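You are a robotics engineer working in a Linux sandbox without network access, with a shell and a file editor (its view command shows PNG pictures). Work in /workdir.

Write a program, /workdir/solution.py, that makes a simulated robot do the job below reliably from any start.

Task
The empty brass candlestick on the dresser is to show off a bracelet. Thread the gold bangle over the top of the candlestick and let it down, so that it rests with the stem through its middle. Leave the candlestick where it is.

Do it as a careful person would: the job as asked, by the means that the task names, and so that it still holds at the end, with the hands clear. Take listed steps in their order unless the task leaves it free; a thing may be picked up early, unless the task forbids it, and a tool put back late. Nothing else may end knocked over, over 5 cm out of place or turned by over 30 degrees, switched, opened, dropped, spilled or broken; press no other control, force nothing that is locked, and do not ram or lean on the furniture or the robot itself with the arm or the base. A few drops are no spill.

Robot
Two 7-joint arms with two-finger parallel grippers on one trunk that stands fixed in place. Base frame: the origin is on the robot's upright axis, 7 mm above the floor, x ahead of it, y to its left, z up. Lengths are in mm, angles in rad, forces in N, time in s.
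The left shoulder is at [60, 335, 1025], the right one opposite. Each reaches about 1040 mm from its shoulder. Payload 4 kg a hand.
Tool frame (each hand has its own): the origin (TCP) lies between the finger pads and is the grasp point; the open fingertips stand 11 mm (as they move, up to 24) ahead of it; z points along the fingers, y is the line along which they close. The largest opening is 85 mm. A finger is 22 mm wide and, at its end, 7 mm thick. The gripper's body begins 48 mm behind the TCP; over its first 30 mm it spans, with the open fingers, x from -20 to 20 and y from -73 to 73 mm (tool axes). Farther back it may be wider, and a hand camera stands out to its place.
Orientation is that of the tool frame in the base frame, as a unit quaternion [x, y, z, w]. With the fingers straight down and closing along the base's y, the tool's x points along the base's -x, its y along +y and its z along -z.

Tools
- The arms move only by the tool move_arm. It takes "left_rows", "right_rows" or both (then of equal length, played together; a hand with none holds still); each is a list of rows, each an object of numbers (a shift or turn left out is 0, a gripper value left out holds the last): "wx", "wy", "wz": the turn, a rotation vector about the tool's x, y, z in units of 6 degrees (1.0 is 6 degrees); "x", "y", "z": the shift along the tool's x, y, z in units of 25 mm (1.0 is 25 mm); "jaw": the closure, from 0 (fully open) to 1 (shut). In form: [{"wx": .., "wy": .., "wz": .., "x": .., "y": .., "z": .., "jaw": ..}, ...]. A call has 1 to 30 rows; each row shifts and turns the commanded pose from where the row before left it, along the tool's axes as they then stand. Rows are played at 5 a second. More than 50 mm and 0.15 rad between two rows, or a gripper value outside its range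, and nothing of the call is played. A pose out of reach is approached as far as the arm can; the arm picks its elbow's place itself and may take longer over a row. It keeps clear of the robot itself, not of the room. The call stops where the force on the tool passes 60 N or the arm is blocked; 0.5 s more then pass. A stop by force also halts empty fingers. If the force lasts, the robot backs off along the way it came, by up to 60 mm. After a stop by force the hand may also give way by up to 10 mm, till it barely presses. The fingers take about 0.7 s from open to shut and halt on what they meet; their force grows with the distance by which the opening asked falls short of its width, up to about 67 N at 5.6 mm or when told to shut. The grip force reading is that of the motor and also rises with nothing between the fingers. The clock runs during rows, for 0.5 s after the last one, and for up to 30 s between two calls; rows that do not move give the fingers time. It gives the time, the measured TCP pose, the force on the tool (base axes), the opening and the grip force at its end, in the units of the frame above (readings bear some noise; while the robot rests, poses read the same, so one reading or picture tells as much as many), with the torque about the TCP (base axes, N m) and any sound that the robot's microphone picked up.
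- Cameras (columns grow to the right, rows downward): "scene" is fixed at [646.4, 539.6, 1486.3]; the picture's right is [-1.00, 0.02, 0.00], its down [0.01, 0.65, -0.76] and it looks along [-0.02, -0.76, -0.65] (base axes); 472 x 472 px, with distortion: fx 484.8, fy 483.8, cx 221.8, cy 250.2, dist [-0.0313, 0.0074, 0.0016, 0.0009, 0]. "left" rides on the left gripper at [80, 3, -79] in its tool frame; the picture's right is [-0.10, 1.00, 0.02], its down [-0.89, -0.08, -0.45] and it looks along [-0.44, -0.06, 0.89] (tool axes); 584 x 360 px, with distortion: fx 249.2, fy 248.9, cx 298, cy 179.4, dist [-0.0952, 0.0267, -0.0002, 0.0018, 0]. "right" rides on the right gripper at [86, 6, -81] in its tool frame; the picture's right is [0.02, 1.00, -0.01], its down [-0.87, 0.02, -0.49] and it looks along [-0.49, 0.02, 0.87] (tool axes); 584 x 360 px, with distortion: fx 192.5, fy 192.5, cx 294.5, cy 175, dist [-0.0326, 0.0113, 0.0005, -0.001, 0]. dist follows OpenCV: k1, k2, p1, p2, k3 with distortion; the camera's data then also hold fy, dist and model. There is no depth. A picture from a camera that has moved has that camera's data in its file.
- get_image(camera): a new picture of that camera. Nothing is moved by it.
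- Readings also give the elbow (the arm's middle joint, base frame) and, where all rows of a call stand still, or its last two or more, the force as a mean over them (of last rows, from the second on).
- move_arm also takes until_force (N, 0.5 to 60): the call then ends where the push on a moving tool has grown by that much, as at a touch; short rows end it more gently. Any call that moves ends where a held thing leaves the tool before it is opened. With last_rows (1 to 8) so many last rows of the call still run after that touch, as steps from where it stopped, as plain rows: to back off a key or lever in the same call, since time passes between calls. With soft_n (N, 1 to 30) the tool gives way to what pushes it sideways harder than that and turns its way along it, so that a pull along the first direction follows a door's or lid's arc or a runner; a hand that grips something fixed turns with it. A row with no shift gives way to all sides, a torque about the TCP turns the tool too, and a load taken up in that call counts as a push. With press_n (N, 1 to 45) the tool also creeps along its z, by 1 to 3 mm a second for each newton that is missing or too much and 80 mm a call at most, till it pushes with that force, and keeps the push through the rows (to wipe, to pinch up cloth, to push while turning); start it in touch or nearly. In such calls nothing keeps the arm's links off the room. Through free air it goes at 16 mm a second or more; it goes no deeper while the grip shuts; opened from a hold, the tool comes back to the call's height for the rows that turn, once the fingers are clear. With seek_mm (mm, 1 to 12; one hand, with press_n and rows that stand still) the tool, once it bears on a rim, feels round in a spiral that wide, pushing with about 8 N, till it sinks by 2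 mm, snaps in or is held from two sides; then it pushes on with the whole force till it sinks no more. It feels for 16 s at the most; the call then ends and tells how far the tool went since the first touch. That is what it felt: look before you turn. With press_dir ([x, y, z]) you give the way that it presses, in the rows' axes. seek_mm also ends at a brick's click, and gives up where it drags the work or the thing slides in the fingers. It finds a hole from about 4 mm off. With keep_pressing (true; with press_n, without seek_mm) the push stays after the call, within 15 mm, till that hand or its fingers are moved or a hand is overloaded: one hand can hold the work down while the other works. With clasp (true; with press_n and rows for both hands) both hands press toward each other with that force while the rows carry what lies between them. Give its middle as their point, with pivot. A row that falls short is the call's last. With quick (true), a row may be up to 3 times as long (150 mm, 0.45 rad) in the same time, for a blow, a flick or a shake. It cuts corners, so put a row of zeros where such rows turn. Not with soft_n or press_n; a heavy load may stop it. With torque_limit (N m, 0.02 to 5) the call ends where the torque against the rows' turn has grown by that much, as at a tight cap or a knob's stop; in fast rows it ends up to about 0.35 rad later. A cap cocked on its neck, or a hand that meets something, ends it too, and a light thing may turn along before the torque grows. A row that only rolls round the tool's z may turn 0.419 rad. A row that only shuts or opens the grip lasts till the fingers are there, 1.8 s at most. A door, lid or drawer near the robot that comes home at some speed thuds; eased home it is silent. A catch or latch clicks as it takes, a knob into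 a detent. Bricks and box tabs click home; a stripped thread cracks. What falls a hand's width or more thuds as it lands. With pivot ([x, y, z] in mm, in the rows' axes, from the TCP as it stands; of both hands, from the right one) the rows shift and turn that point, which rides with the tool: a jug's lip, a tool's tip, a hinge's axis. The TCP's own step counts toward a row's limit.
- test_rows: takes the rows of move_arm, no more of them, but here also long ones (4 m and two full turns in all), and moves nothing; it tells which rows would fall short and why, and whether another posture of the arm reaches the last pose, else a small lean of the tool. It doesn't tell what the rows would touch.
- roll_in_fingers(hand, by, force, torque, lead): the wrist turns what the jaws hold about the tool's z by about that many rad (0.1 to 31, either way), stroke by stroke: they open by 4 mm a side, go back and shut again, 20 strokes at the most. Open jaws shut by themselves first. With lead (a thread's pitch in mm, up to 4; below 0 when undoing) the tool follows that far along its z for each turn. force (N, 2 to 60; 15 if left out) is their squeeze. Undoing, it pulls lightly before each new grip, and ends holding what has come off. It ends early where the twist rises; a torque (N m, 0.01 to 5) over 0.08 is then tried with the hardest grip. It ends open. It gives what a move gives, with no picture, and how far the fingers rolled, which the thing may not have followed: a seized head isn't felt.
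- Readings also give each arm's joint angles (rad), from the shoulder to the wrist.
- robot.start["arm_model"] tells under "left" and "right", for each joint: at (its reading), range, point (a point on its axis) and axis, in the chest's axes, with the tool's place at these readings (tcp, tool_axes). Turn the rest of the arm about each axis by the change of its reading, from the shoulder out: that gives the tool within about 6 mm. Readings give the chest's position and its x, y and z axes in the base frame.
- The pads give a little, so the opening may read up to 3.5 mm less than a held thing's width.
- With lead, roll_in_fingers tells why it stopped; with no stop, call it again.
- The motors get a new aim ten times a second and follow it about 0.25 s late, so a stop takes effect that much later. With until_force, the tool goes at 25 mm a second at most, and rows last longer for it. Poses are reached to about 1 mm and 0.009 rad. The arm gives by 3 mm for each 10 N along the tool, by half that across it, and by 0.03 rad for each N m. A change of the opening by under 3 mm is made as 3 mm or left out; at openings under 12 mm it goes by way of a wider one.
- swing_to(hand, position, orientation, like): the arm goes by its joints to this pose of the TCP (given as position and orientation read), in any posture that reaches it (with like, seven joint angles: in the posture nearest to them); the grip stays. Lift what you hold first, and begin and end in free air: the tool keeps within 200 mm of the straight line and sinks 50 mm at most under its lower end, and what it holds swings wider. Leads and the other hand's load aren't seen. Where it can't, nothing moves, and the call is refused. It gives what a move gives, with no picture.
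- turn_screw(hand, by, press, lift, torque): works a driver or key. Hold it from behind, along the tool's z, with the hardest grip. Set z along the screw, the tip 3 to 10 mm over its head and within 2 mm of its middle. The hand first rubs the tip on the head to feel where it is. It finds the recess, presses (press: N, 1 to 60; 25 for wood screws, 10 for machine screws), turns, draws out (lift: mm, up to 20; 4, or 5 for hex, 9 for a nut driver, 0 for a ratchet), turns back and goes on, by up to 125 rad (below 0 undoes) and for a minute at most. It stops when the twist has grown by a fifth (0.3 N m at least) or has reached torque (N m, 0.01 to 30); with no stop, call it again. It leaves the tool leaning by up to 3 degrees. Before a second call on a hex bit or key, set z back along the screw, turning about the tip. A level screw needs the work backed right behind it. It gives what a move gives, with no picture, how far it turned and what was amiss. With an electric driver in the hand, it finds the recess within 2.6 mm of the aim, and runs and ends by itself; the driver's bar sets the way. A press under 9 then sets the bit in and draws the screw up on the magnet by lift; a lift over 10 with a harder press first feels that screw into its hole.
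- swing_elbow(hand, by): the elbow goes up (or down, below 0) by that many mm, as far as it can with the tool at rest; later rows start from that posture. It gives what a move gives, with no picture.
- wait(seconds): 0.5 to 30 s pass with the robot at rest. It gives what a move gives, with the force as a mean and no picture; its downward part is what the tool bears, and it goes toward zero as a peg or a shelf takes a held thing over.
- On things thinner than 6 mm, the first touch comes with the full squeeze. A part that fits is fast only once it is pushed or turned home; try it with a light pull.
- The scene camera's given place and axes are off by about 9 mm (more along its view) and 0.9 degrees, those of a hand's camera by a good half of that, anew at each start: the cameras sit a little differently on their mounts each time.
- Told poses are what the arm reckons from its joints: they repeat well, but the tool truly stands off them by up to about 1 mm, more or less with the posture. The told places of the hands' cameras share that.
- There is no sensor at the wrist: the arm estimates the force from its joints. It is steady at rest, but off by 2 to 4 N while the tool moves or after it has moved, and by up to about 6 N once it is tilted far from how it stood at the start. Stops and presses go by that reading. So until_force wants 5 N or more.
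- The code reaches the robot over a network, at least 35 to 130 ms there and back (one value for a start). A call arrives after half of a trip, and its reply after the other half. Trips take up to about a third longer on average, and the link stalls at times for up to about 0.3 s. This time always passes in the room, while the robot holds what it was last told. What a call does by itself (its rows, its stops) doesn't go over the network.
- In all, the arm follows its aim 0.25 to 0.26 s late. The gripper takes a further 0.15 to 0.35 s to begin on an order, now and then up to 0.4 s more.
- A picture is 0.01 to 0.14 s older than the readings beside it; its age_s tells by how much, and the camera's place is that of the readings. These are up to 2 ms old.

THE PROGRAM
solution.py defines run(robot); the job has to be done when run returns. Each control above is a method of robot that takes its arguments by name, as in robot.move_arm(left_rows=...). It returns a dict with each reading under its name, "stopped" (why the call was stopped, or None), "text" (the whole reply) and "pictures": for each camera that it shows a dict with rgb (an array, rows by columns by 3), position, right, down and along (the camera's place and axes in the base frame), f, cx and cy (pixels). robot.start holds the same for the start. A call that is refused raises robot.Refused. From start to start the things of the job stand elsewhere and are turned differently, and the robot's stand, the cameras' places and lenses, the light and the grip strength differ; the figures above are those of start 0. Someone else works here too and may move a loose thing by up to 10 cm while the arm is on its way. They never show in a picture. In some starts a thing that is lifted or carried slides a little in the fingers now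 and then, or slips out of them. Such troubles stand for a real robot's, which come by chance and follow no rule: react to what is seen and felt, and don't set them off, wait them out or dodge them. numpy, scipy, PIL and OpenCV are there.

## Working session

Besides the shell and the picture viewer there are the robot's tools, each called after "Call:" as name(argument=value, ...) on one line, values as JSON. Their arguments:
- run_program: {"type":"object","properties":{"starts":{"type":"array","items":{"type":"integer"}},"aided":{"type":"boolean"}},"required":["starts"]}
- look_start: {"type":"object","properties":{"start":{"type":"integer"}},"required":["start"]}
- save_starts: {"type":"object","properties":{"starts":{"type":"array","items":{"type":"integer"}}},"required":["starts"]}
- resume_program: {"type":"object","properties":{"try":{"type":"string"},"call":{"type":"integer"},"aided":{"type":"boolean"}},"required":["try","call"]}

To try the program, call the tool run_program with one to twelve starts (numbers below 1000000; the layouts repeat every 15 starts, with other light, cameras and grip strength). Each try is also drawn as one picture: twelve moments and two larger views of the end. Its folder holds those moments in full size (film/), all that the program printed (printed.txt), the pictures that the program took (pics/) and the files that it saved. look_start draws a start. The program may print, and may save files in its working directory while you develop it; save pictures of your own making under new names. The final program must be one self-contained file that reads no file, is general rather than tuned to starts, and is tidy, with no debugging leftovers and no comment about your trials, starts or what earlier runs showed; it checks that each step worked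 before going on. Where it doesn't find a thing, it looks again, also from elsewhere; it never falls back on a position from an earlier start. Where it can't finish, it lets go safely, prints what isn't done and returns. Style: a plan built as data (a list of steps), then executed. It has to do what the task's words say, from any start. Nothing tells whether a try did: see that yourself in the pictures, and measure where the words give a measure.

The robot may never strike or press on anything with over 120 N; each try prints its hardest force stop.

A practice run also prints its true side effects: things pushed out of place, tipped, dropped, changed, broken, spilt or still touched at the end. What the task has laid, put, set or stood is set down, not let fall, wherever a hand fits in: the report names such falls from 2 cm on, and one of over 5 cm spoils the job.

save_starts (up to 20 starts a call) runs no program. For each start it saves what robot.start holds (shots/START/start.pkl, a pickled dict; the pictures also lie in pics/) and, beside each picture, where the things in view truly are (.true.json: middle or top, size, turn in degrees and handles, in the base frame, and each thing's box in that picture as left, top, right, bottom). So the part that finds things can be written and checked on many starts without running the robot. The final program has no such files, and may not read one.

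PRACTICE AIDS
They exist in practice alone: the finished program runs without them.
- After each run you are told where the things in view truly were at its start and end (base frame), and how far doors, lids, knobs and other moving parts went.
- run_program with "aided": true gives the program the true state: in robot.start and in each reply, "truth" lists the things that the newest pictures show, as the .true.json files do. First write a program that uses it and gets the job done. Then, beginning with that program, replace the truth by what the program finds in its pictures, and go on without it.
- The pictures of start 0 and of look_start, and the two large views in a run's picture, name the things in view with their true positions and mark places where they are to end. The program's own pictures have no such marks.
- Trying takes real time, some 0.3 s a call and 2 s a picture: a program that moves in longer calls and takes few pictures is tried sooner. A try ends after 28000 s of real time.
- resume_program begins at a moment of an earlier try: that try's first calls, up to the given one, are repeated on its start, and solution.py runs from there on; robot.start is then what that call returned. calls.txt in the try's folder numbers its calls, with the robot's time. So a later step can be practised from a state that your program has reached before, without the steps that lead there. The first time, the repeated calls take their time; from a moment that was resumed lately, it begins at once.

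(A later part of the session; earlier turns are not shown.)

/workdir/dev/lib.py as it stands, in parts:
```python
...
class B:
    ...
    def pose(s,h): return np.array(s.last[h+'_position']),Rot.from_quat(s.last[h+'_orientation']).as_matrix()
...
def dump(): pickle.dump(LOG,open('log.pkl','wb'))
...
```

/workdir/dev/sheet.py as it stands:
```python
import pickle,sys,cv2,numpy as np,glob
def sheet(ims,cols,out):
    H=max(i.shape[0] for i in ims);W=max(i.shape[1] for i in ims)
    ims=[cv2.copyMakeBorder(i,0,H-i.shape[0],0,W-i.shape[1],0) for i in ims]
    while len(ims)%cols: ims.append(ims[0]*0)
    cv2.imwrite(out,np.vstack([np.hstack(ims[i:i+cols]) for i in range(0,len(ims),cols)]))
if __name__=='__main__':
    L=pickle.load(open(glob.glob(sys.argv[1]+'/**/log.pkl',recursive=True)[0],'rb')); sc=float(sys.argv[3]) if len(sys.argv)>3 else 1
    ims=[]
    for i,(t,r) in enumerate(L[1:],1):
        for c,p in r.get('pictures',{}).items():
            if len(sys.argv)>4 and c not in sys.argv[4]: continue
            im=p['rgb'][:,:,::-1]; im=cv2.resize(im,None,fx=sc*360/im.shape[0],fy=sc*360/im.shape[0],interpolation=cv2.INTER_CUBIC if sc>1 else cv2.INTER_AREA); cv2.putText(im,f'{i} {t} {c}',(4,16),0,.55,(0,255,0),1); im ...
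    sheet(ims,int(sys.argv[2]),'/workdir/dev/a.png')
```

```bash
mkdir -p /workdir/dev/src && cd /workdir/dev && cat > src/a_see.py <<'EOF'
"""Threads the gold bangle over the brass candlestick and lets it down onto the candlestick's foot.

Both hand cameras survey the dresser. One hand (the helper) pinches the bangle's wall and raises it a little, so that
the other (the carrier) can take it across its diameter, level and deep in the pads. The carrier brings it over the
cup and down the stem. Lengths are in mm, headings and tilts in degrees.
"""
from functools import cached_property
from typing import Callable, NamedTuple

import cv2
import numpy as np
from scipy import ndimage
from scipy.optimize import minimize
from scipy.spatial import cKDTree
from scipy.spatial.transform import Rotation

UP = np.array([0.0, 0.0, 1.0])


class Setback(Exception):
    """A step did not have its effect; the job needs a new look and a new plan."""


# ---------------------------------------------------------------------------------------------------------------------
# Pictures
# ---------------------------------------------------------------------------------------------------------------------

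def polish(score, start, steps):
    """Climbs from `start` to the nearest maximum of `score`; gives its place and its value."""
    start, steps = np.asarray(start, float), np.asarray(steps, float)
    simplex = np.vstack([np.zeros(len(start)), np.eye(len(start))])
    best = minimize(lambda u: -score(start + u * steps), simplex[0], method="Nelder-Mead",
                    options=dict(initial_simplex=simplex, xatol=0.03, fatol=1e-3, maxfev=300))
    return start + best.x * steps, -best.fun


def circle(count):
    angles = np.linspace(0, 2 * np.pi, count, endpoint=False)
    return np.column_stack([np.cos(angles), np.sin(angles), np.zeros(count)])


def disc(radius):
    size = 2 * int(round(radius)) + 1
    return cv2.getStructuringElement(cv2.MORPH_ELLIPSE, (size, size))


def level_distance(a, b):
    return np.linalg.norm(np.asarray(a)[..., :2] - np.asarray(b)[..., :2], axis=-1)


class Grid:
    """Level cells over the space in front of the robot; rows run along x and columns along y."""

    def __init__(self, cell):
        self.cell = cell
        self.xy = np.moveaxis(np.mgrid[440:1160:cell, -780:780:cell], 0, -1).astype(float)
        self.shape = self.xy.shape[:2]

    def at(self, z):
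        return np.dstack([self.xy, np.full(self.shape, z)])


FINE, COARSE = Grid(3), Grid(5)


class View:
    """An undistorted picture with its camera's pose. Colour is kept as log ratios, which shade hardly changes."""

    def __init__(self, picture, shift=0.0):
        self.f = picture["f"]
        lens = np.array([[self.f, 0, picture["cx"]], [0, picture.get("fy", self.f), picture["cy"]], [0, 0, 1]])
        rgb = np.ascontiguousarray(picture["rgb"])
        maps = cv2.initUndistortRectifyMap(lens, np.asarray(picture.get("dist", np.zeros(5)), float), None, lens,
                                           rgb.shape[1::-1], cv2.CV_32FC1)
        rgb = cv2.remap(rgb, *maps, cv2.INTER_CUBIC, borderMode=cv2.BORDER_REPLICATE).astype(np.float32)
        soft = cv2.GaussianBlur(rgb, (0, 0), 0.7) + 12
        self.light = np.log(soft.mean(2) - 4)
        self.red = np.log(soft[..., 0] / soft[..., 1])
        self.gold = np.log(soft[..., 1] / soft[..., 2])
        self.place = np.asarray(picture["position"], float) + shift
        self.matrix = lens @ np.array([picture["right"], picture["down"], picture["along"]])

    def pixels(self, points):
        h = (points - self.place) @ self.matrix.T
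        return np.where(h[..., 2:] > 1, h[..., :2] / np.maximum(h[..., 2:], 1), -99.0)

    def sample(self, image, points):
        """The image's values at 3-D points; NaN outside the picture."""
        uv = self.pixels(points)
        return ndimage.map_coordinates(image, [uv[..., 1], uv[..., 0]], order=1, cval=np.nan)

    def flatten(self, image, grid, z, border=cv2.BORDER_CONSTANT):
        """The image as it falls on the grid's cells at height z."""
        steps = np.column_stack([[0, grid.cell, 0], [grid.cell, 0, 0], np.r_[grid.xy[0, 0], z] - self.place])
        return cv2.warpPerspective(image, self.matrix @ steps, grid.shape[::-1],
                                   flags=cv2.INTER_LINEAR | cv2.WARP_INVERSE_MAP, borderMode=border)

    def distance(self, point):
        return np.linalg.norm(point - self.place, axis=-1)


def camera_shift(view, tcp, axes, opening):
    """How far a hand camera truly sits from its told place (tool axes), judged by the edges of the open pads."""
    face, inner, outer, rear, tip = opening / 2, opening / 2 + 1.55, opening / 2 + 7.17, -26.4, 10
    edges = [((11, inner, rear + 2), (11, inner, tip - 3), (0, 1.2, 0)),        # from, to, toward the lighter side
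             ((11, outer, rear + 2), (11, outer, tip - 11), (0, -1.2, 0)),
             ((11, inner + 1, rear), (11, outer - 1, rear), (0, 0, 1.3)),
             ((-8, face, tip), (8, face, tip), (0, 0, 2.2)),
             ((-9.8, face, rear + 6), (-9.8, face, tip - 3), (0, -1.2, 0))]
    along = np.array([np.linspace(a, b, 8) for a, b, _ in edges])
    across = np.array([c for _, _, c in edges])[:, None]
    pairs = np.array([along + across, along - across]).reshape(2, -1, 3)
    pairs = np.concatenate([pairs, pairs * [1, -1, 1]], axis=1)

    def contrast(shift):
        light = view.sample(view.light, tcp + (pairs - shift[..., None, None, :]) @ axes.T)
        return np.nan_to_num(np.tanh((light[..., 0, :] - light[..., 1, :]) / 0.8)).mean(-1)

    shifts = np.mgrid[-15:15.1:1.5, -15:15.1:1.5, -22.5:22.6:1.5].reshape(3, -1).T
    shift, score = polish(contrast, shifts[np.argmax(contrast(shifts))], [0.7] * 3)
    return shift if score > 0.4 else None


# ---------------------------------------------------------------------------------------------------------------------
# The bangle
# ---------------------------------------------------------------------------------------------------------------------

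TUBE = 0.18                         # the bangle's thickness per unit of its mid-line radius
RING_POINTS = circle(48)
RING_SEEN = 0.3                     # least ring_score of a bangle in a close view


class Bangle(NamedTuple):
    centre: np.ndarray
    radius: float                   # of its mid-line

    @property
    def thickness(self):
        return TUBE * self.radius

    @property
    def width(self):
        return 2 * self.radius + self.thickness


def ring_map(view, z, radii):
    """For each radius and each fine cell: how well a thin gold ring round that cell, at height z, fits the picture."""
    gold = view.flatten(view.gold, FINE, z, cv2.BORDER_REPLICATE)
    thin = np.tanh(cv2.morphologyEx(gold, cv2.MORPH_TOPHAT, disc(12 / FINE.cell)) / 0.2)
    reach = np.linalg.norm(np.mgrid[-20:21, -20:21], axis=0) * FINE.cell

    def band(radius):
        weights = np.exp(-0.5 * ((reach - radius) / 1.8) ** 2)
        return cv2.filter2D(thin, -1, (weights / weights.sum()).astype(np.float32))

    return np.array([band(r) - np.maximum(band(r - 12), band(r + 12)) for r in radii])


def ring_score(view, centre, radius, points=RING_POINTS):
    """From 0 to 1: how clearly a circle is more golden than what lies just inside and outside it."""
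    width = np.hypot(0.2 * radius, 2.2 * view.distance(centre) / view.f)
    across = radius + width * np.array([-1.3, -0.9, -0.5, -0.17, 0.17, 0.5, 0.9, 1.3])
    gold = view.sample(view.gold, centre + across[:, None, None] * points)
    inside, crest, outside = [0.4, 0.4, 0.2] @ gold[:3], gold[3:5].mean(0), [0.2, 0.4, 0.4] @ gold[5:]
    ridge = np.sqrt(np.maximum(crest - inside, 0) * np.maximum(crest - outside, 0))
    return np.nan_to_num(np.tanh(ridge / 0.4)).mean()


def find_bangle(views, heights):
    """The lying bangle, as several distant views agree on it, at one of these heights; or None."""
    middle, radii = np.mean(heights), np.arange(22, 46, 2.0)
    maps = [ring_map(view, middle, radii) for view in views]
    votes = [cv2.GaussianBlur(cv2.dilate(np.maximum(m.max(0) - 0.2, 0), disc(2)), (0, 0), 2.5) for m in maps]

    def seen_at(view, z):
        """The affine map from the cells at height z to those that cover them at the middle height."""
        scale = (view.place[2] - middle) / (view.place[2] - z)
        row, column = (1 - scale) * (view.place[:2] - FINE.xy[0, 0]) / FINE.cell
        return np.array([[scale, 0, column], [0, scale, row]])

    def best_at(z):
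        layers = np.array([cv2.warpAffine(vote, seen_at(view, z), FINE.shape[::-1],
                                          flags=cv2.INTER_LINEAR | cv2.WARP_INVERSE_MAP)
                           for view, vote in zip(views, votes)])
        agreed = layers.sum(0) - layers.max(0)
        cell = np.unravel_index(agreed.argmax(), FINE.shape)
        return agreed[cell], z, cell, np.argmax(layers[:, cell[0], cell[1]])

    support, z, cell, clearest = max(map(best_at, heights))
    if support < 0.04 * len(views):
        return None
    transform = seen_at(views[clearest], z)
    column, row = np.maximum(transform @ [cell[1], cell[0], 1], 5).astype(int)
    fits = maps[clearest][:, row - 5:row + 6, column - 5:column + 6].max((1, 2))
    find_bangle.support = support
    return Bangle(np.r_[FINE.xy[cell], z], radii[fits.argmax()] / transform[0, 0])


def refind_bangle(view, bangle, within):
    """The bangle in one close view, at the height where it is expected and at most `within` from there; or None."""
    fits = ring_map(view, bangle.centre[2], bangle.radius * np.array([0.86, 0.93, 1, 1.07, 1.14]))
    fits[:, level_distance(FINE.xy, bangle.centre) > within] = -1
    size, row, column = np.unravel_index(fits.argmax(), fits.shape)
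    (x, y, radius), score = polish(lambda u: ring_score(view, np.r_[u[:2], bangle.centre[2]], u[2]),
                                   [*FINE.xy[row, column], bangle.radius * (0.86 + 0.07 * size)], [1.5, 1.5, 1])
    refind_bangle.score = score
    return Bangle(np.array([x, y, bangle.centre[2]]), radius) if score > RING_SEEN else None


# ---------------------------------------------------------------------------------------------------------------------
# The candlestick
# ---------------------------------------------------------------------------------------------------------------------

# The turned shape, in units of the candlestick's height: (height, radius) along the stem, then the radii of its ends.
STEM = np.array([(0.25, 0.068), (0.31, 0.08), (0.40, 0.057), (0.48, 0.036), (0.54, 0.058), (0.60, 0.034),
                 (0.70, 0.052), (0.80, 0.037), (0.88, 0.066), (0.94, 0.068), (1.0, 0.069)])
FOOT, CUP, SOCKET = 0.19, 0.069, 0.05
CANDLESTICK_SEEN = 0.3              # least outline_score of a candlestick


class Candlestick(NamedTuple):
    base: np.ndarray                # the middle of its underside
    height: float

    def at(self, share):
        """The point of its axis at this share of its height."""
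        return self.base + share * self.height * UP


def outline_score(view, bases, height, blur):
    """From -1 to 1: how much of a candlestick's outline shows as the edge of something brass, `blur` to each side."""
    bases = np.asarray(bases)[..., None, :]
    away = (bases - view.place) * [1, 1, 0]
    away = away / (np.linalg.norm(away, axis=-1, keepdims=True) + 1e-6)
    side, stem = np.cross(away, UP), np.ones((len(STEM), 1))
    outward = np.concatenate([side * stem, -side * stem, (away + side) / 2 ** 0.5, away, (away - side) / 2 ** 0.5,
                              circle(16) + 0 * away], axis=-2)
    levels, radii = (np.vstack([STEM, STEM, [(1, CUP)] * 3, [(0.01, FOOT)] * 16]) * height).T[..., None]
    inside = view.sample(view.gold, bases + levels * UP + np.maximum(radii - blur, 0) * outward)
    outside = view.sample(view.gold, bases + levels * UP + (radii + blur) * outward)
    return np.nan_to_num(np.tanh((inside - outside) / 0.35)).mean(-1)


def socket_score(view, base, height):
    """From -1 to 1: how clearly the cup's rim is lighter than the empty socket inside it."""
    radii = SOCKET * height + np.array([1.5, -1.5])
    rim, hole = view.sample(view.light, base + height * UP + radii[:, None, None] * circle(16))
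    return np.nan_to_num(np.tanh((rim - hole) / 0.4)).mean()


def find_candlestick(views, top):
    """The candlestick standing at height `top`, as several distant views agree on it; or None."""
    def brass(view):
        gold = view.flatten(view.gold, COARSE, top, cv2.BORDER_REPLICATE)
        return cv2.morphologyEx(gold, cv2.MORPH_TOPHAT, np.ones((41, 41))) > 0.25

    def score(bases, height):
        return np.mean([outline_score(view, bases, height, 8) for view in views], axis=0)

    bases = COARSE.at(top)[np.sum([brass(view) for view in views], axis=0) >= max(2, len(views) // 3)]
    if not len(bases):
        return None
    heights = np.arange(150, 245, 15)
    scores = np.array([score(bases, height) for height in heights])
    size, place = np.unravel_index(scores.argmax(), scores.shape)
    best, value = polish(lambda u: score(np.r_[u[:2], top], u[2]), [*bases[place, :2], heights[size]], [3, 3, 6])
    find_candlestick.info = (value, len(bases), scores[:, level_distance(bases, best) > 50].max(initial=0))
    return Candlestick(np.r_[best[:2], top], best[2]) if value > CANDLESTICK_SEEN else None


def refind_candlestick(views, stick, within):
    """The candlestick in close views, at most `within` from where it is expected; or None."""
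    def score(u):
        base = np.r_[u[:2], stick.base[2]]
        fits = [outline_score(view, base, u[2], 2.5) + 0.3 * socket_score(view, base, u[2]) for view in views]
        return np.mean(fits) - ((u[2] - stick.height) / 60) ** 2

    bases = FINE.at(stick.base[2])[level_distance(FINE.xy, stick.base) < within]
    nearest = bases[np.argmax(sum(outline_score(view, bases, stick.height, 4) for view in views))]
    best, value = polish(score, [*nearest[:2], stick.height], [1.5, 1.5, 4])
    refind_candlestick.score = value
    return Candlestick(np.r_[best[:2], stick.base[2]], best[2]) if value > CANDLESTICK_SEEN else None

EOF
cat > data2.py <<'EOF'
import pickle,glob,time,os,sys
for f in sorted(glob.glob('/workdir/dev/src/*.py')): exec(compile(open(f).read(),f,'exec'))
np.set_printoptions(precision=2,suppress=True,linewidth=220)
def load(d):
    L=pickle.load(open(d+'/log.pkl','rb')); out=[]; T={}
    cf=d+'/shift.pkl'; sh=pickle.load(open(cf,'rb')) if os.path.exists(cf) else {}
    for t,r in L:
        if 'clock' in r: last=r
        for x in r.get('truth',[]): T[x['name']]=x
        for h,p in r['pictures'].items():
            if h=='scene' or t=='start': continue
            tcp,R,w=np.array(last[h+'_position']),Rotation.from_quat(last[h+'_orientation']).as_matrix(),last[h+'_grip_width']
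            if h not in sh: sh[h]=camera_shift(View(p),tcp,R,w)
            v=View(p,R@sh[h]); v.tag=t; v.h=h; v.tcp=tcp; v.R=R; v.w=w; v.T=dict(T); v.sh=sh[h]; v.pic=p; out.append(v)
    pickle.dump(sh,open(cf,'wb'))
    return out
def bgr(v):
    p=v.pic; lens=np.array([[p['f'],0,p['cx']],[0,p['fy'],p['cy']],[0,0,1]]); return cv2.undistort(np.ascontiguousarray(p['rgb'][...,::-1]),lens,np.array(p['dist']))
SV=sorted(glob.glob('/workdir/runs/009_*')+glob.glob('/workdir/runs/010_*'))+sorted(glob.glob('/workdir/runs/00[45]_*'))
EOF
cat > t.py <<'EOF'
from data2 import *
for d in SV:
    V=[v for v in load(d) if v.tag=='sv']; G=V[0].T['bangle bracelet']; C=V[0].T['candlestick']; s=d.split('_')[1]
    for W in (V[:4],V):
        t=time.time(); b=find_bangle(W,np.arange(660,941,5.))
        s+=' | None' if b is None else f" | {b.centre-G['centre']} r{b.radius-.46*G['size'][0]:.1f} sup {find_bangle.support/len(W):.2f}"
    t1=time.time()-t; t=time.time()
    c=find_candlestick(V,b.centre[2]-2.8)
    s+=f" || {None if c is None else np.r_[c.base[:2]-C['centre'][:2],c.at(1)[2]-C['foot_top_z'][1]].round(1)} {np.array(find_candlestick.info)} t {t1:.1f} {time.time()-t:.1f}"
    print(s,flush=True)
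EOF
python t.py
```

```text
start15 | [ 1.  2. -1.] r-0.1 sup 0.16 | [ 1.  2. -1.] r0.0 sup 0.28 || [ 2.3  3.7 -5.4] [  0.76 331.     0.08] t 2.7 0.2
start16 | [-1.  0.  7.] r-0.6 sup 0.18 | [-1.  0.  7.] r-0.3 sup 0.24 || [ -2.3  -0.3 -11.6] [  0.72 432.     0.43] t 2.7 0.3
start17 | [10. -1. -7.] r0.5 sup 0.15 | [10. -1. -7.] r0.5 sup 0.17 || [11.  -1.2 -5.9] [  0.75 260.     0.18] t 2.6 0.2
start18 | [1. 1. 1.] r-0.3 sup 0.19 | [1. 4. 1.] r-0.3 sup 0.30 || [  0.6   4.2 -12.9] [  0.52 298.     0.05] t 2.8 0.2
start19 | [ 3. -1.  1.] r1.3 sup 0.14 | [3. 2. 1.] r0.3 sup 0.17 || [ 1.7  2.  -8.2] [  0.71 299.     0.05] t 2.8 0.2
start20 | [1. 7. 4.] r-0.3 sup 0.10 | [1. 7. 4.] r0.5 sup 0.20 || [ 1.2  5.9 -1. ] [  0.69 265.     0.16] t 2.9 0.2
start21 | [ 3.  5. -7.] r1.0 sup 0.18 | [ 3.  5. -7.] r1.1 sup 0.19 || [ 1.8  4.3 -9.8] [  0.74 240.     0.05] t 2.8 0.2
start22 | [-6.  3. 14.] r-0.8 sup 0.20 | [-3.  3.  9.] r-0.6 sup 0.26 || [ 0.1  5.7 -7.1] [   0.66 1369.      0.25] t 2.9 0.8
start23 | [-5. -4. 14.] r-1.4 sup 0.12 | [ 1. -1.  9.] r-0.0 sup 0.17 || [-2.4 -2.9  1.8] [  0.82 727.     0.2 ] t 2.7 0.4
start24 | [-5.  0.  3.] r0.3 sup 0.20 | [-2.  0.  3.] r-1.0 sup 0.30 || [ -1.1  -0.3 -10.8] [  0.56 812.     0.1 ] t 2.7 0.5
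start25 | [ 3. -4.  5.] r0.2 sup 0.22 | [ 3. -1.  5.] r-0.8 sup 0.29 || [ 2.7 -3.7 -4.8] [  0.83 290.     0.08] t 2.7 0.2
start26 | [3. 6. 5.] r0.8 sup 0.18 | [3. 6. 0.] r-0.1 sup 0.28 || [  4.9   3.4 -12.2] [  0.88 315.     0.07] t 2.7 0.2
start27 | [ 4. -4.  7.] r-0.9 sup 0.17 | [ 4. -1.  7.] r-0.9 sup 0.17 || [ 2.8  1.9 -4.1] [  0.53 476.     0.3 ] t 2.7 0.3
start28 | [1. 1. 9.] r-1.1 sup 0.12 | [4. 1. 4.] r-0.1 sup 0.24 || [  4.5   1.2 -10.7] [  0.8  586.     0.11] t 2.9 0.4
start29 | [ 4. -1. -5.] r0.6 sup 0.20 | [ 4. -1. -5.] r-0.3 sup 0.17 || [  5.5   0.5 -10.9] [  0.64 298.     0.09] t 2.9 0.3
start10 | [6. 2. 0.] r-0.2 sup 0.15 | [6. 2. 0.] r-0.2 sup 0.19 || [ 7.7  2.3 -5.3] [  0.81 586.     0.2 ] t 1.8 0.2
start0 | [-2.  5. 14.] r-1.2 sup 0.14 | [1. 5. 9.] r-0.6 sup 0.21 || [-0.4  3.6  9.1] [  0.8  407.     0.08] t 1.8 0.2
start1 | [-1.  9. -3.] r0.3 sup 0.14 | [-4.  6. -3.] r0.3 sup 0.21 || [-4.2 10.2 -8.1] [  0.77 901.     0.4 ] t 1.8 0.3
start12 | [-2.  2. -3.] r-0.9 sup 0.15 | [-2.  2. -3.] r-0.6 sup 0.21 || [-2.   2.4 -7.3] [   0.57 2425.      0.32] t 1.9 0.9
start13 | [1. 1. 9.] r-0.3 sup 0.18 | [1. 1. 9.] r-0.1 sup 0.29 || [ 2.3  4.5 -7.3] [   0.7  1301.      0.12] t 1.9 0.5
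start2 | [4. 2. 8.] r-0.6 sup 0.14 | [7. 2. 3.] r-0.1 sup 0.14 || [3.  0.8 2. ] [  0.74 574.     0.26] t 1.9 0.3
start3 | [ 1. -2.  1.] r-0.6 sup 0.14 | [ 1. -2.  1.] r-0.4 sup 0.22 || [  0.3  -1.1 -14.8] [  0.63 389.     0.11] t 1.9 0.2
start4 | [3. 2. 1.] r0.3 sup 0.25 | [3. 2. 1.] r0.4 sup 0.22 || [ 4.7  4.7 -6.8] [  0.74 499.     0.1 ] t 1.8 0.2
start5 | [-5.  1.  4.] r0.5 sup 0.14 | [-5.  1.  4.] r-1.2 sup 0.12 || [-3.2  2.9  0.2] [  0.72 340.     0.15] t 1.8 0.2
start6 | [6. 2. 8.] r0.3 sup 0.20 | [6. 5. 3.] r0.6 sup 0.19 || [6.2 2.1 2.9] [  0.64 379.     0.09] t 1.7 0.2
start7 | [ 0.  0. 14.] r-1.0 sup 0.22 | [3. 0. 9.] r-0.6 sup 0.29 || [  4.1   4.4 -12.2] [   0.66 3908.      0.27] t 1.8 1.3
start8 | [-5. -1. 14.] r-0.4 sup 0.21 | [-5. -1. 14.] r-0.4 sup 0.21 || [-8.8  1.7  2.6] [   0.83 1589.      0.19] t 1.8 0.6
start9 | [ 1. -6. -2.] r-0.7 sup 0.21 | [ 1. -6. -2.] r-0.6 sup 0.28 || [  2.2  -2.5 -10.9] [   0.5  1519.      0.11] t 1.8 0.5
```

```bash
cd /workdir/dev && cat > t.py <<'EOF'
from data2 import *
E=[]
for d in SV:
    V=[v for v in load(d) if v.tag=='sv']; G=V[0].T['bangle bracelet']; C=V[0].T['candlestick']; s=d.split('_')[1]
    b=find_bangle(V,G['centre'][2]+np.arange(-30,31,5.)); top=b.centre[2]-2.8
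    c=find_candlestick(V,top); e=[b.centre[2]-G['centre'][2]]
    for blur,sk in((8,0),(5,0),(4,.3),(3,.5)):
        u,_=polish(lambda u:np.mean([outline_score(v,np.r_[u[:2],top],u[2],blur)+sk*socket_score(v,np.r_[u[:2],top],u[2]) for v in V]),[*c.base[:2],c.height],[2,2,5]); e.append(top+u[2]-C['foot_top_z'][1])
    E.append(e); print(s,np.array(e))
print(np.mean(E,0),np.std(E,0))
EOF
python t.py | tail -12
cat > t2.py <<'EOF'
from data2 import *
for d in sorted(glob.glob('/workdir/runs/00[458]_*')):
    V=load(d); s=d[-12:]
    for tags in(['over1'],['over2'],['over'],['over2','over'],['in']):
        W=[v for v in V if v.tag in tags]
        if not W: continue
        C=W[0].T['candlestick']; z0,z1=C['foot_top_z']
        c=refind_candlestick(W,Candlestick(np.r_[C['centre'][0]+30,C['centre'][1]-40,z0],z1-z0-8),130)
        s+=f" | {None if c is None else np.r_[c.base[:2]-C['centre'][:2],c.at(1)[2]-z1].round(1)} {refind_candlestick.score:.2f}"
    print(s)
EOF
python t2.py
```

```text
start1 [-5.   -8.08 -8.33 -3.5  -2.95]
start12 [ 0.   -5.98 -7.13 -3.21 -3.36]
start13 [  5.   -10.59  -9.46   2.06   2.32]
start2 [ 5.    1.11 -0.09  5.81  6.19]
start3 [  0.   -16.89 -11.96   0.64   0.38]
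start4 [ 0.   -6.8   1.73  2.15  2.16]
start5 [ 5.    0.22 -1.34  0.12  0.09]
start6 [ 0.    1.14 -0.01  2.46  2.7 ]
start7 [10.   -8.03 -5.55  0.18  5.42]
start8 [10.    2.22  5.51  7.59  7.17]
start9 [  0.   -11.47 -10.29  -2.43  -2.13]
[ 2.32 -6.52 -3.8   0.42  0.76] [5.09 5.47 4.86 4.01 4.66]
/004_start10 | [ 8.8  0.6 -7. ] 0.63 | [ 1.6  0.6 -2.2] 0.81 | [ 0.  -0.2  2. ] 0.58 | [0.3 0.  0.3] 0.68 | [ 0.1 -0.  -1.3] 0.66
s/005_start0 | [ 2.8  2.9 -3.3] 0.83 | [ 1.9  1.7 -1.8] 0.86 | [ 1.7  0.8 -3.5] 0.67 | [ 1.5  1.3 -1.8] 0.76 | [ 2.3  0.5 -5. ] 0.67
s/005_start1 | [-2.3 -0.6 -0.3] 0.64 | [-1.2  0.1 -2.4] 0.88 | [-1.6 -1.4 -0.7] 0.76 | [-1.4 -0.6 -1.7] 0.81 | [-1.8 -0.7 -0.5] 0.76
/005_start12 | [ 1.3  3.  -2.3] 0.89 | [ 0.8  1.6 -0.9] 0.90 | [ 0.3  1.6 -3.6] 0.77 | [ 0.1  1.6 -1.5] 0.82 | [ 0.4  1.3 -2.9] 0.73
/005_start13 | [ 3.9  1.7 -1.7] 0.64 | [ 1.3  0.7 -0.9] 0.88 | [-0.3 -0.2  0.2] 0.69 | [-0.1  0.1  0.4] 0.78 | [ 1.1 -0.9  0.4] 0.71
s/005_start2 | [ 2.2  0.1 -1.8] 0.86 | [ 1.9  0.  -1.1] 0.85 | [ 0.5  0.5 -0.7] 0.65 | [0.5 0.5 0.3] 0.74 | [ 1.3 -0.1 -2.8] 0.70
s/005_start3 | [ 2.9 -1.5 -5. ] 0.77 | [ 1.2 -0.5 -2.9] 0.84 | [ 0.2  0.6 -1.9] 0.63 | [ 0.5  0.1 -2. ] 0.73 | [ 0.9 -1.  -0.9] 0.66
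s/005_start4 | [ 3.8  2.4 -5.6] 0.61 | [ 3.8  1.9 -2.3] 0.85 | [ 0.7  1.2 -1.6] 0.67 | [0.8 1.5 0.5] 0.73 | [ 0.8  1.  -0.8] 0.66
s/005_start5 | [ 2.4  0.7 -2.5] 0.71 | [ 0.1 -0.1 -1.6] 0.86 | [-0.6 -0.7 -1. ] 0.66 | [-0.5 -0.6 -0.8] 0.76 | [-0.1 -0.3 -0.6] 0.67
s/005_start6 | [ 3.2  3.1 -2.9] 0.46 | [ 3.1  4.  -2.8] 0.70 | [ 1.2  2.3 -2.6] 0.57 | [ 1.3  2.8 -1.7] 0.62 | [ 0.6  1.4 -2. ] 0.59
s/005_start7 | [ 3.1  0.9 -1.9] 0.91 | [ 2.   1.2 -0.5] 0.94 | [ 2.   0.2 -3.7] 0.75 | [ 1.8  0.4 -1.5] 0.82 | [ 0.7 -0.2 -0.5] 0.73
s/005_start8 | [-0.9  1.8 -1. ] 0.68 | [-0.4  2.2 -1.5] 0.88 | [-0.7  0.7 -1.1] 0.63 | [-0.8  0.9 -0.5] 0.74 | [ 0.6  0.1 -2.5] 0.68
s/005_start9 | [-0.1 -1.5 -1.4] 0.80 | [ 0.4 -1.  -1.1] 0.83 | [-1.7 -1.1  1.6] 0.59 | [-0.8 -1.  -0.1] 0.70 | [-0.7 -0.6 -0.1] 0.64
s/008_start1 | [ 0.3  3.  -3.8] 0.86 | [-0.5  2.1 -1.3] 0.88 | [32.6 32.8 -7. ] 0.47 | [-1.  -0.3  1.2] 0.74
/008_start12 | [ 1.9  2.4 -0.7] 0.89 | [ 1.7  0.9 -1.2] 0.91 | [57.8 -0.8 -9.8] 0.35 | [ 0.9  0.9 -0.8] 0.79
s/008_start3 | None 0.18 | [ 1.5 -0.2 -2.5] 0.57 | None 0.25 | [ 1.4  0.1 -2.4] 0.31
s/008_start4 | [ 2.8 -0.3 -6. ] 0.75 | [ 2.1  1.4 -1.4] 0.87 | [ 1.5 -0.4 -2.5] 0.66 | [ 0.9  0.5 -0.1] 0.75
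s/008_start6 | [ 3.3  4.1 -1.1] 0.48 | [ 2.5  3.5 -1.6] 0.69 | [ 0.9  2.5 -2.5] 0.53 | [ 1.   2.5 -1.1] 0.60
s/008_start9 | [-0.5 -0.7  0.6] 0.62 | [-0.3 -0.1 -0.6] 0.80 | [51.  19.8 -4.3] 0.33 | [ 0.1 -0.  -1. ] 0.69
```

```bash
cd /workdir/dev && python - <<'EOF'
s=open('src/a_see.py').read()
i=s.index("def find_candlestick(")
s=s[:i]+'''def best_candlestick(views, bases, heights, blur):
    """The candlestick that fits the views best, searched from these places and heights; or None."""
    if not len(bases):
        return None
    top = bases[0, 2]

    def score(u):
        base = np.r_[u[:2], top]
        return np.mean([outline_score(view, base, u[2], blur) + 0.3 * socket_score(view, base, u[2])
                        for view in views])

    rough = np.array([sum(outline_score(view, bases, height, 2 * blur) for view in views) for height in heights])
    size, place = np.unravel_index(rough.argmax(), rough.shape)
    best, value = polish(score, [*bases[place, :2], heights[size]], [2, 2, 5])
    best_candlestick.score = value
    return Candlestick(np.r_[best[:2], top], best[2]) if value > CANDLESTICK_SEEN else None


def find_candlestick(views, top):
    """The candlestick standing anywhere at height `top`, as several distant views agree on it; or None."""
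    def brass(view):
        gold = view.flatten(view.gold, COARSE, top, cv2.BORDER_REPLICATE)
        return cv2.morphologyEx(gold, cv2.MORPH_TOPHAT, np.ones((41, 41))) > 0.25

    bases = COARSE.at(top)[np.sum([brass(view) for view in views], axis=0) >= max(2, len(views) // 3)]
    return best_candlestick(views, bases, np.arange(150, 245, 15), 4)


def refind_candlestick(views, stick, within):
    """The candlestick in close views, at most `within` from where it is expected; or None."""
    bases = FINE.at(stick.base[2])[level_distance(FINE.xy, stick.base) < within]
    found = best_candlestick(views, bases, [stick.height], 2.5)
    return found if found and abs(found.height - stick.height) < 25 else None


# ---------------------------------------------------------------------------------------------------------------------
# What else stands on the dresser
# ---------------------------------------------------------------------------------------------------------------------

def backdrop(view, points):
    """Mask of the pixels that look like most of those at the given points do."""
    channels = [cv2.GaussianBlur(channel, (0, 0), 0.8) for channel in (view.red, view.gold, view.light)]
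    samples = np.array([view.sample(channel, points) for channel in channels]).T
    samples = samples[np.isfinite(samples[:, 0])]
    if len(samples) < 30:
        return np.zeros(view.gold.shape, np.float32)
    tolerance = np.array([0.075, 0.085, 0.6])
    usual = samples[np.argmax(cKDTree(samples / tolerance).query_ball_point(samples / tolerance, 0.5,
                                                                            return_length=True))]
    alike = np.linalg.norm((np.dstack(channels) - usual) / tolerance, axis=2) < 1.15
    return cv2.morphologyEx(alike.astype(np.float32), cv2.MORPH_OPEN, disc(2))


class Room:
    """The dresser's top, the wall behind it and the space above that no picture shows to be empty.

    Space counts as empty where two pictures see bare wood through it; well above the top, the wall serves as well.
    """
    LAYER, TALLEST, OVERHANG, WALL_COUNTS_FROM = 6, 620, 40, 260

    def __init__(self, views, top, known):
        """`known` lists (centre, radius) of things that are handled apart and left out here."""
        self.top = top
        middle = np.mgrid[640:960:16, -450:451:25, top:top + 1].reshape(3, -1).T
        woods = [backdrop(view, middle[view.pixels(middle)[:, 1] > 0]) for view in views]

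        def votes(masks, z):
            return sum(view.flatten(mask, COARSE, z) > 0.5 for view, mask in zip(views, masks))

        bare = votes(woods, top) >= 2
        self.inside = self.outline(bare)
        wall = [(self.wall_x(y), y, top + z) for y in range(-500, 501, 40) for z in range(80, 400, 40)]
        either = [np.maximum(wood, backdrop(view, np.array(wall))) for view, wood in zip(views, woods)]
        either = [cv2.morphologyEx(mask, cv2.MORPH_CLOSE, np.ones((13, 1))) for mask in either]
        self.woods, self.either = woods, either

        others = np.ones(COARSE.shape, bool)
        for centre, radius in known:
            others &= level_distance(COARSE.xy, centre) > radius
        layer = cv2.morphologyEx((~bare & others & (self.inside > 15)).astype(np.uint8), cv2.MORPH_OPEN, disc(1))
        self.foot = layer
        near = (cv2.dilate(layer, disc(self.OVERHANG / COARSE.cell)) > 0) & others
        points = [np.array([[5000.0, 0, 0]])]
        for height in range(self.LAYER, self.TALLEST, self.LAYER):
            hidden = votes(woods if height < self.WALL_COUNTS_FROM else either, top + height) < 2
            layer = cv2.dilate(layer, np.ones((3, 3))) & near & hidden
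            if height > 12:
                points.append(COARSE.at(top + height)[layer > 0])
        self.tree = cKDTree(np.vstack(points))

    def outline(self, bare):
        """Fits the top's rectangle and notes its rear edge; gives how far each cell lies inside it."""
        labels, _ = ndimage.label(cv2.morphologyEx(bare.astype(np.uint8), cv2.MORPH_OPEN, disc(2)))
        sizes = np.bincount(labels.ravel(), minlength=2)[1:]
        if sizes.max() * COARSE.cell ** 2 < 300 ** 2:
            raise Setback("the dresser's top was not seen")
        cells = np.argwhere(labels == 1 + sizes.argmax())
        corners = cv2.boxPoints(cv2.minAreaRect(cells.astype(np.float32)))
        rear = corners[np.argsort(corners[:, 0])[2:]] * COARSE.cell + COARSE.xy[0, 0]
        self.wall_x = np.poly1d(np.polyfit(rear[:, 1], rear[:, 0], 1))
        top = cv2.fillConvexPoly(np.zeros(COARSE.shape, np.uint8), np.round(corners[:, ::-1]).astype(np.int32), 1)
        return ndimage.distance_transform_edt(top) * COARSE.cell

    def distance(self, points):
        """How far each point is from the wall and from the things; 150 mm at most."""
        things = self.tree.query(points, distance_upper_bound=150)[0] - COARSE.cell / 2
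        return np.minimum(np.minimum(things, 150), self.wall_x(points[:, 1]) + 15 - points[:, 0])

'''
open('src/a_see.py','w').write(s)
EOF
cat > t.py <<'EOF'
from data2 import *
from sheet import sheet
def hmap(room):
    P=room.tree.data[1:]; H=np.zeros(COARSE.shape,np.float32); ij=((P[:,:2]-COARSE.xy[0,0])/5).round().astype(int); np.maximum.at(H,(ij[:,0],ij[:,1]),P[:,2]-room.top)
    im=cv2.applyColorMap((H/500*255).clip(0,255).astype(np.uint8),cv2.COLORMAP_TURBO); im[(H==0)]=(40,40,40); im[(H==0)&(room.inside>0)]=(200,200,200)
    return im,H
if __name__=='__main__':
  ims=[]; n=int(sys.argv[1])
  for d in SV[int(sys.argv[2]):int(sys.argv[3])]:
    V=[v for v in load(d) if v.tag=='sv'][:n]; G=V[0].T['bangle bracelet']
    b=find_bangle(V,G['centre'][2]+np.arange(-30,31,5.)); top=b.centre[2]-2.8
    c=find_candlestick(V,top); t=time.time()
    room=Room(V,top,[(b.centre,b.radius+15)]+([(c.base,FOOT*c.height+12)] if c else [])); print(d[-8:],time.time()-t,room.tree.n,c is None)
    im,H=hmap(room); im=cv2.resize(im,None,fx=2,fy=2,interpolation=cv2.INTER_NEAREST)
    px=lambda p: tuple(int(v) for v in ((np.array(p[:2])-COARSE.xy[0,0])/2.5+.5)[::-1])
    cv2.circle(im,px(b.centre),12,(0,150,200),1)
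    if c: cv2.circle(im,px(c.base),15,(0,0,200),1)
    for x in V[-1].T.values(): cv2.drawMarker(im,px(x['centre']),(0,0,0),0,8)
    im=np.ascontiguousarray(im[::-1,::-1]); cv2.putText(im,d[-7:],(4,16),0,.55,(0,255,0),1); ims.append(im)
  sheet(ims,3,'a.png')
EOF
python t.py 12 0 15
```

```text
_start15 0.7852227687835693 363790 False
_start16 0.689373254776001 139811 False
_start17 0.6925930976867676 339476 False
_start18 0.764885663986206 294522 False
_start19 0.7859482765197754 348035 False
_start20 0.7198798656463623 265784 False
_start21 0.7515475749969482 347853 False
_start22 0.5932424068450928 244600 False
_start23 0.7682936191558838 515058 False
_start24 0.8198387622833252 504194 False
_start25 0.6120140552520752 342111 False
_start26 0.6856675148010254 249040 False
_start27 0.6685984134674072 167383 False
_start28 0.6692073345184326 369802 False
_start29 0.6053078174591064 144691 False
```

View /workdir/dev/a.png

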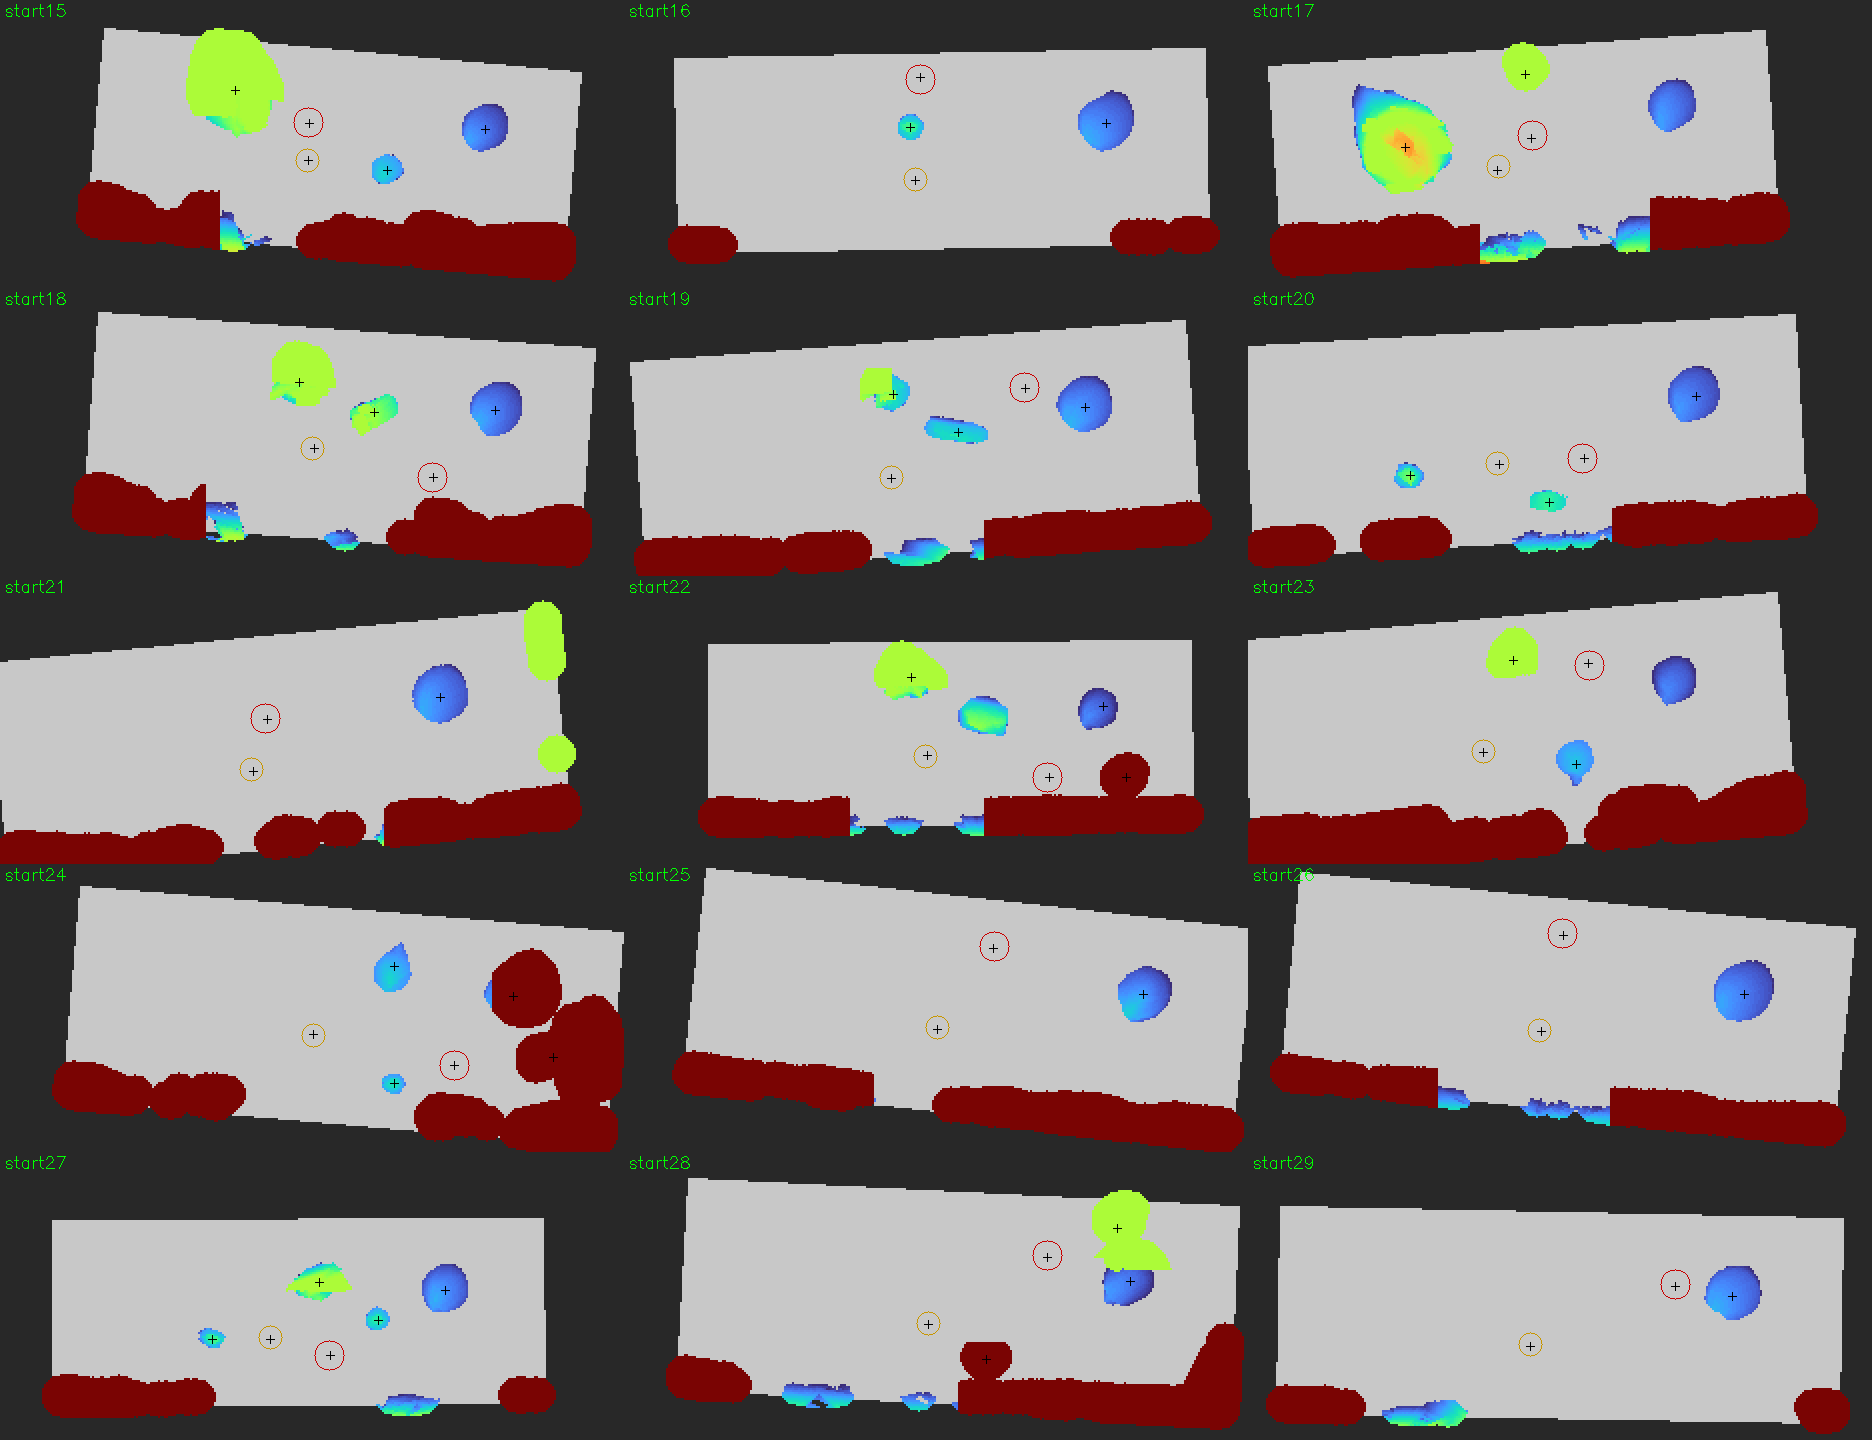

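```bash
cd /workdir/dev && python - <<'EOF'
s=open('src/a_see.py').read()
i=s.index("class Room:")
s=s[:i]+'''class Room:
    """The dresser's top, the wall behind it, and the space that the things on the top may fill.

    A thing stands wherever the top was not seen bare, and rises from there through the space that no picture shows
    to be empty. Right above its footprint that takes two sights of bare wood, as pale things look like the wall.
    """
    LAYER, TALL, TALLEST, OVERHANG = 6, 260, 620, 45

    def __init__(self, views, top, known):
        """`known` lists (centre, radius) of things that are handled apart and left out here."""
        self.top = top
        middle = np.mgrid[640:960:16, -450:451:25, top:top + 0.5].reshape(3, -1).T
        woods = [backdrop(view, middle) for view in views]

        def sights(masks, z):
            return sum(view.flatten(mask, COARSE, z) > 0.5 for view, mask in zip(views, masks))

        bare = sights(woods, top) >= 2
        self.axes, self.low, self.high = self.rectangle(bare)
        either = [np.maximum(wood, self.wall(view)) for view, wood in zip(views, woods)]
        others = np.all([self.inset(COARSE.xy) > -self.OVERHANG]
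                        + [level_distance(COARSE.xy, centre) > radius for centre, radius in known], axis=0)
        layer = (~bare & others & (self.inset(COARSE.xy) > 22)).astype(np.uint8)
        layer = cv2.morphologyEx(layer, cv2.MORPH_OPEN, np.ones((3, 3)))
        footprint = cv2.dilate(layer, disc(1)) > 0
        near = (cv2.dilate(layer, disc(self.OVERHANG / COARSE.cell)) > 0) & others
        points = [np.empty((0, 3))]
        for height in range(self.LAYER, self.TALLEST, self.LAYER):
            hidden = sights(either, top + height) == 0
            if height < self.TALL:
                hidden |= footprint & (sights(woods, top + height) < 2)
            layer = cv2.dilate(layer, np.ones((3, 3))) & near & hidden
            if height > 12:
                points.append(COARSE.at(top + height)[layer > 0])
        self.tree = cKDTree(np.vstack(points))

    @staticmethod
    def rectangle(bare):
        """The top's axes (rearward, lengthwise) and its lower and upper bounds along them."""
        labels, _ = ndimage.label(cv2.morphologyEx(bare.astype(np.uint8), cv2.MORPH_OPEN, disc(2)))
        sizes = np.bincount(labels.ravel(), minlength=2)[1:]
        if sizes.max() * COARSE.cell ** 2 < 300 ** 2:
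            raise Setback("the dresser's top was not seen")
        cells = COARSE.xy[labels == 1 + sizes.argmax()]
        turn = np.radians((cv2.minAreaRect(cells.astype(np.float32))[2] + 45) % 90 - 45)
        axes = np.array([[np.cos(turn), np.sin(turn)], [-np.sin(turn), np.cos(turn)]])
        along = cells @ axes.T
        strips = ((along - along.min(0)) // 10).astype(int)[:, ::-1]
        ends = [ndimage.extrema(along[:, i], strips[:, i], np.unique(strips[:, i]))[:2] for i in (0, 1)]
        low, high = np.array([np.median(end, axis=1) for end in ends]).T
        return axes, low, high

    def inset(self, points):
        """How far each point lies inside the top's edges."""
        along = points[..., :2] @ self.axes.T
        return np.minimum(along - self.low, self.high - along).min(-1)

    def wall(self, view):
        """Mask of the pixels that show the bare wall."""
        def on_wall(lengthwise, height):
            return np.r_[[self.high[0], lengthwise] @ self.axes, self.top + height]

        mask = backdrop(view, np.array([on_wall(y, z) for y in range(-500, 501, 40) for z in range(80, 400, 40)]))
        edge = np.cross(*[view.matrix @ (on_wall(y, 0) - view.place) for y in (-500, 500)])
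        rows, columns = np.indices(mask.shape)
        return mask * (edge[0] * columns + edge[1] * rows + edge[2] > 0)

    def distance(self, points):
        """How far each point is from the wall and from the things; 150 mm at most."""
        things = self.tree.query(points, distance_upper_bound=150)[0] - COARSE.cell / 2
        return np.minimum(np.minimum(things, 150), self.high[0] + 15 - points[:, :2] @ self.axes[0])

'''
open('src/a_see.py','w').write(s)
s=open('t.py').read()
s=s.replace("room.tree.data[1:]","room.tree.data").replace("room.inside>0","room.inset(COARSE.xy)>0").replace("n=int(sys.argv[1])","n=eval(sys.argv[1])").replace("if v.tag=='sv'][:n];","if v.tag=='sv']; V=[V[i] for i in n];")
open('hm.py','w').write(s)
EOF
python hm.py "range(4,12)" 0 15 >/dev/null; cp a.png b.png;  python hm.py "[4,5,10,11]" 0 15 > /dev/null
```

```text
(no output)
```

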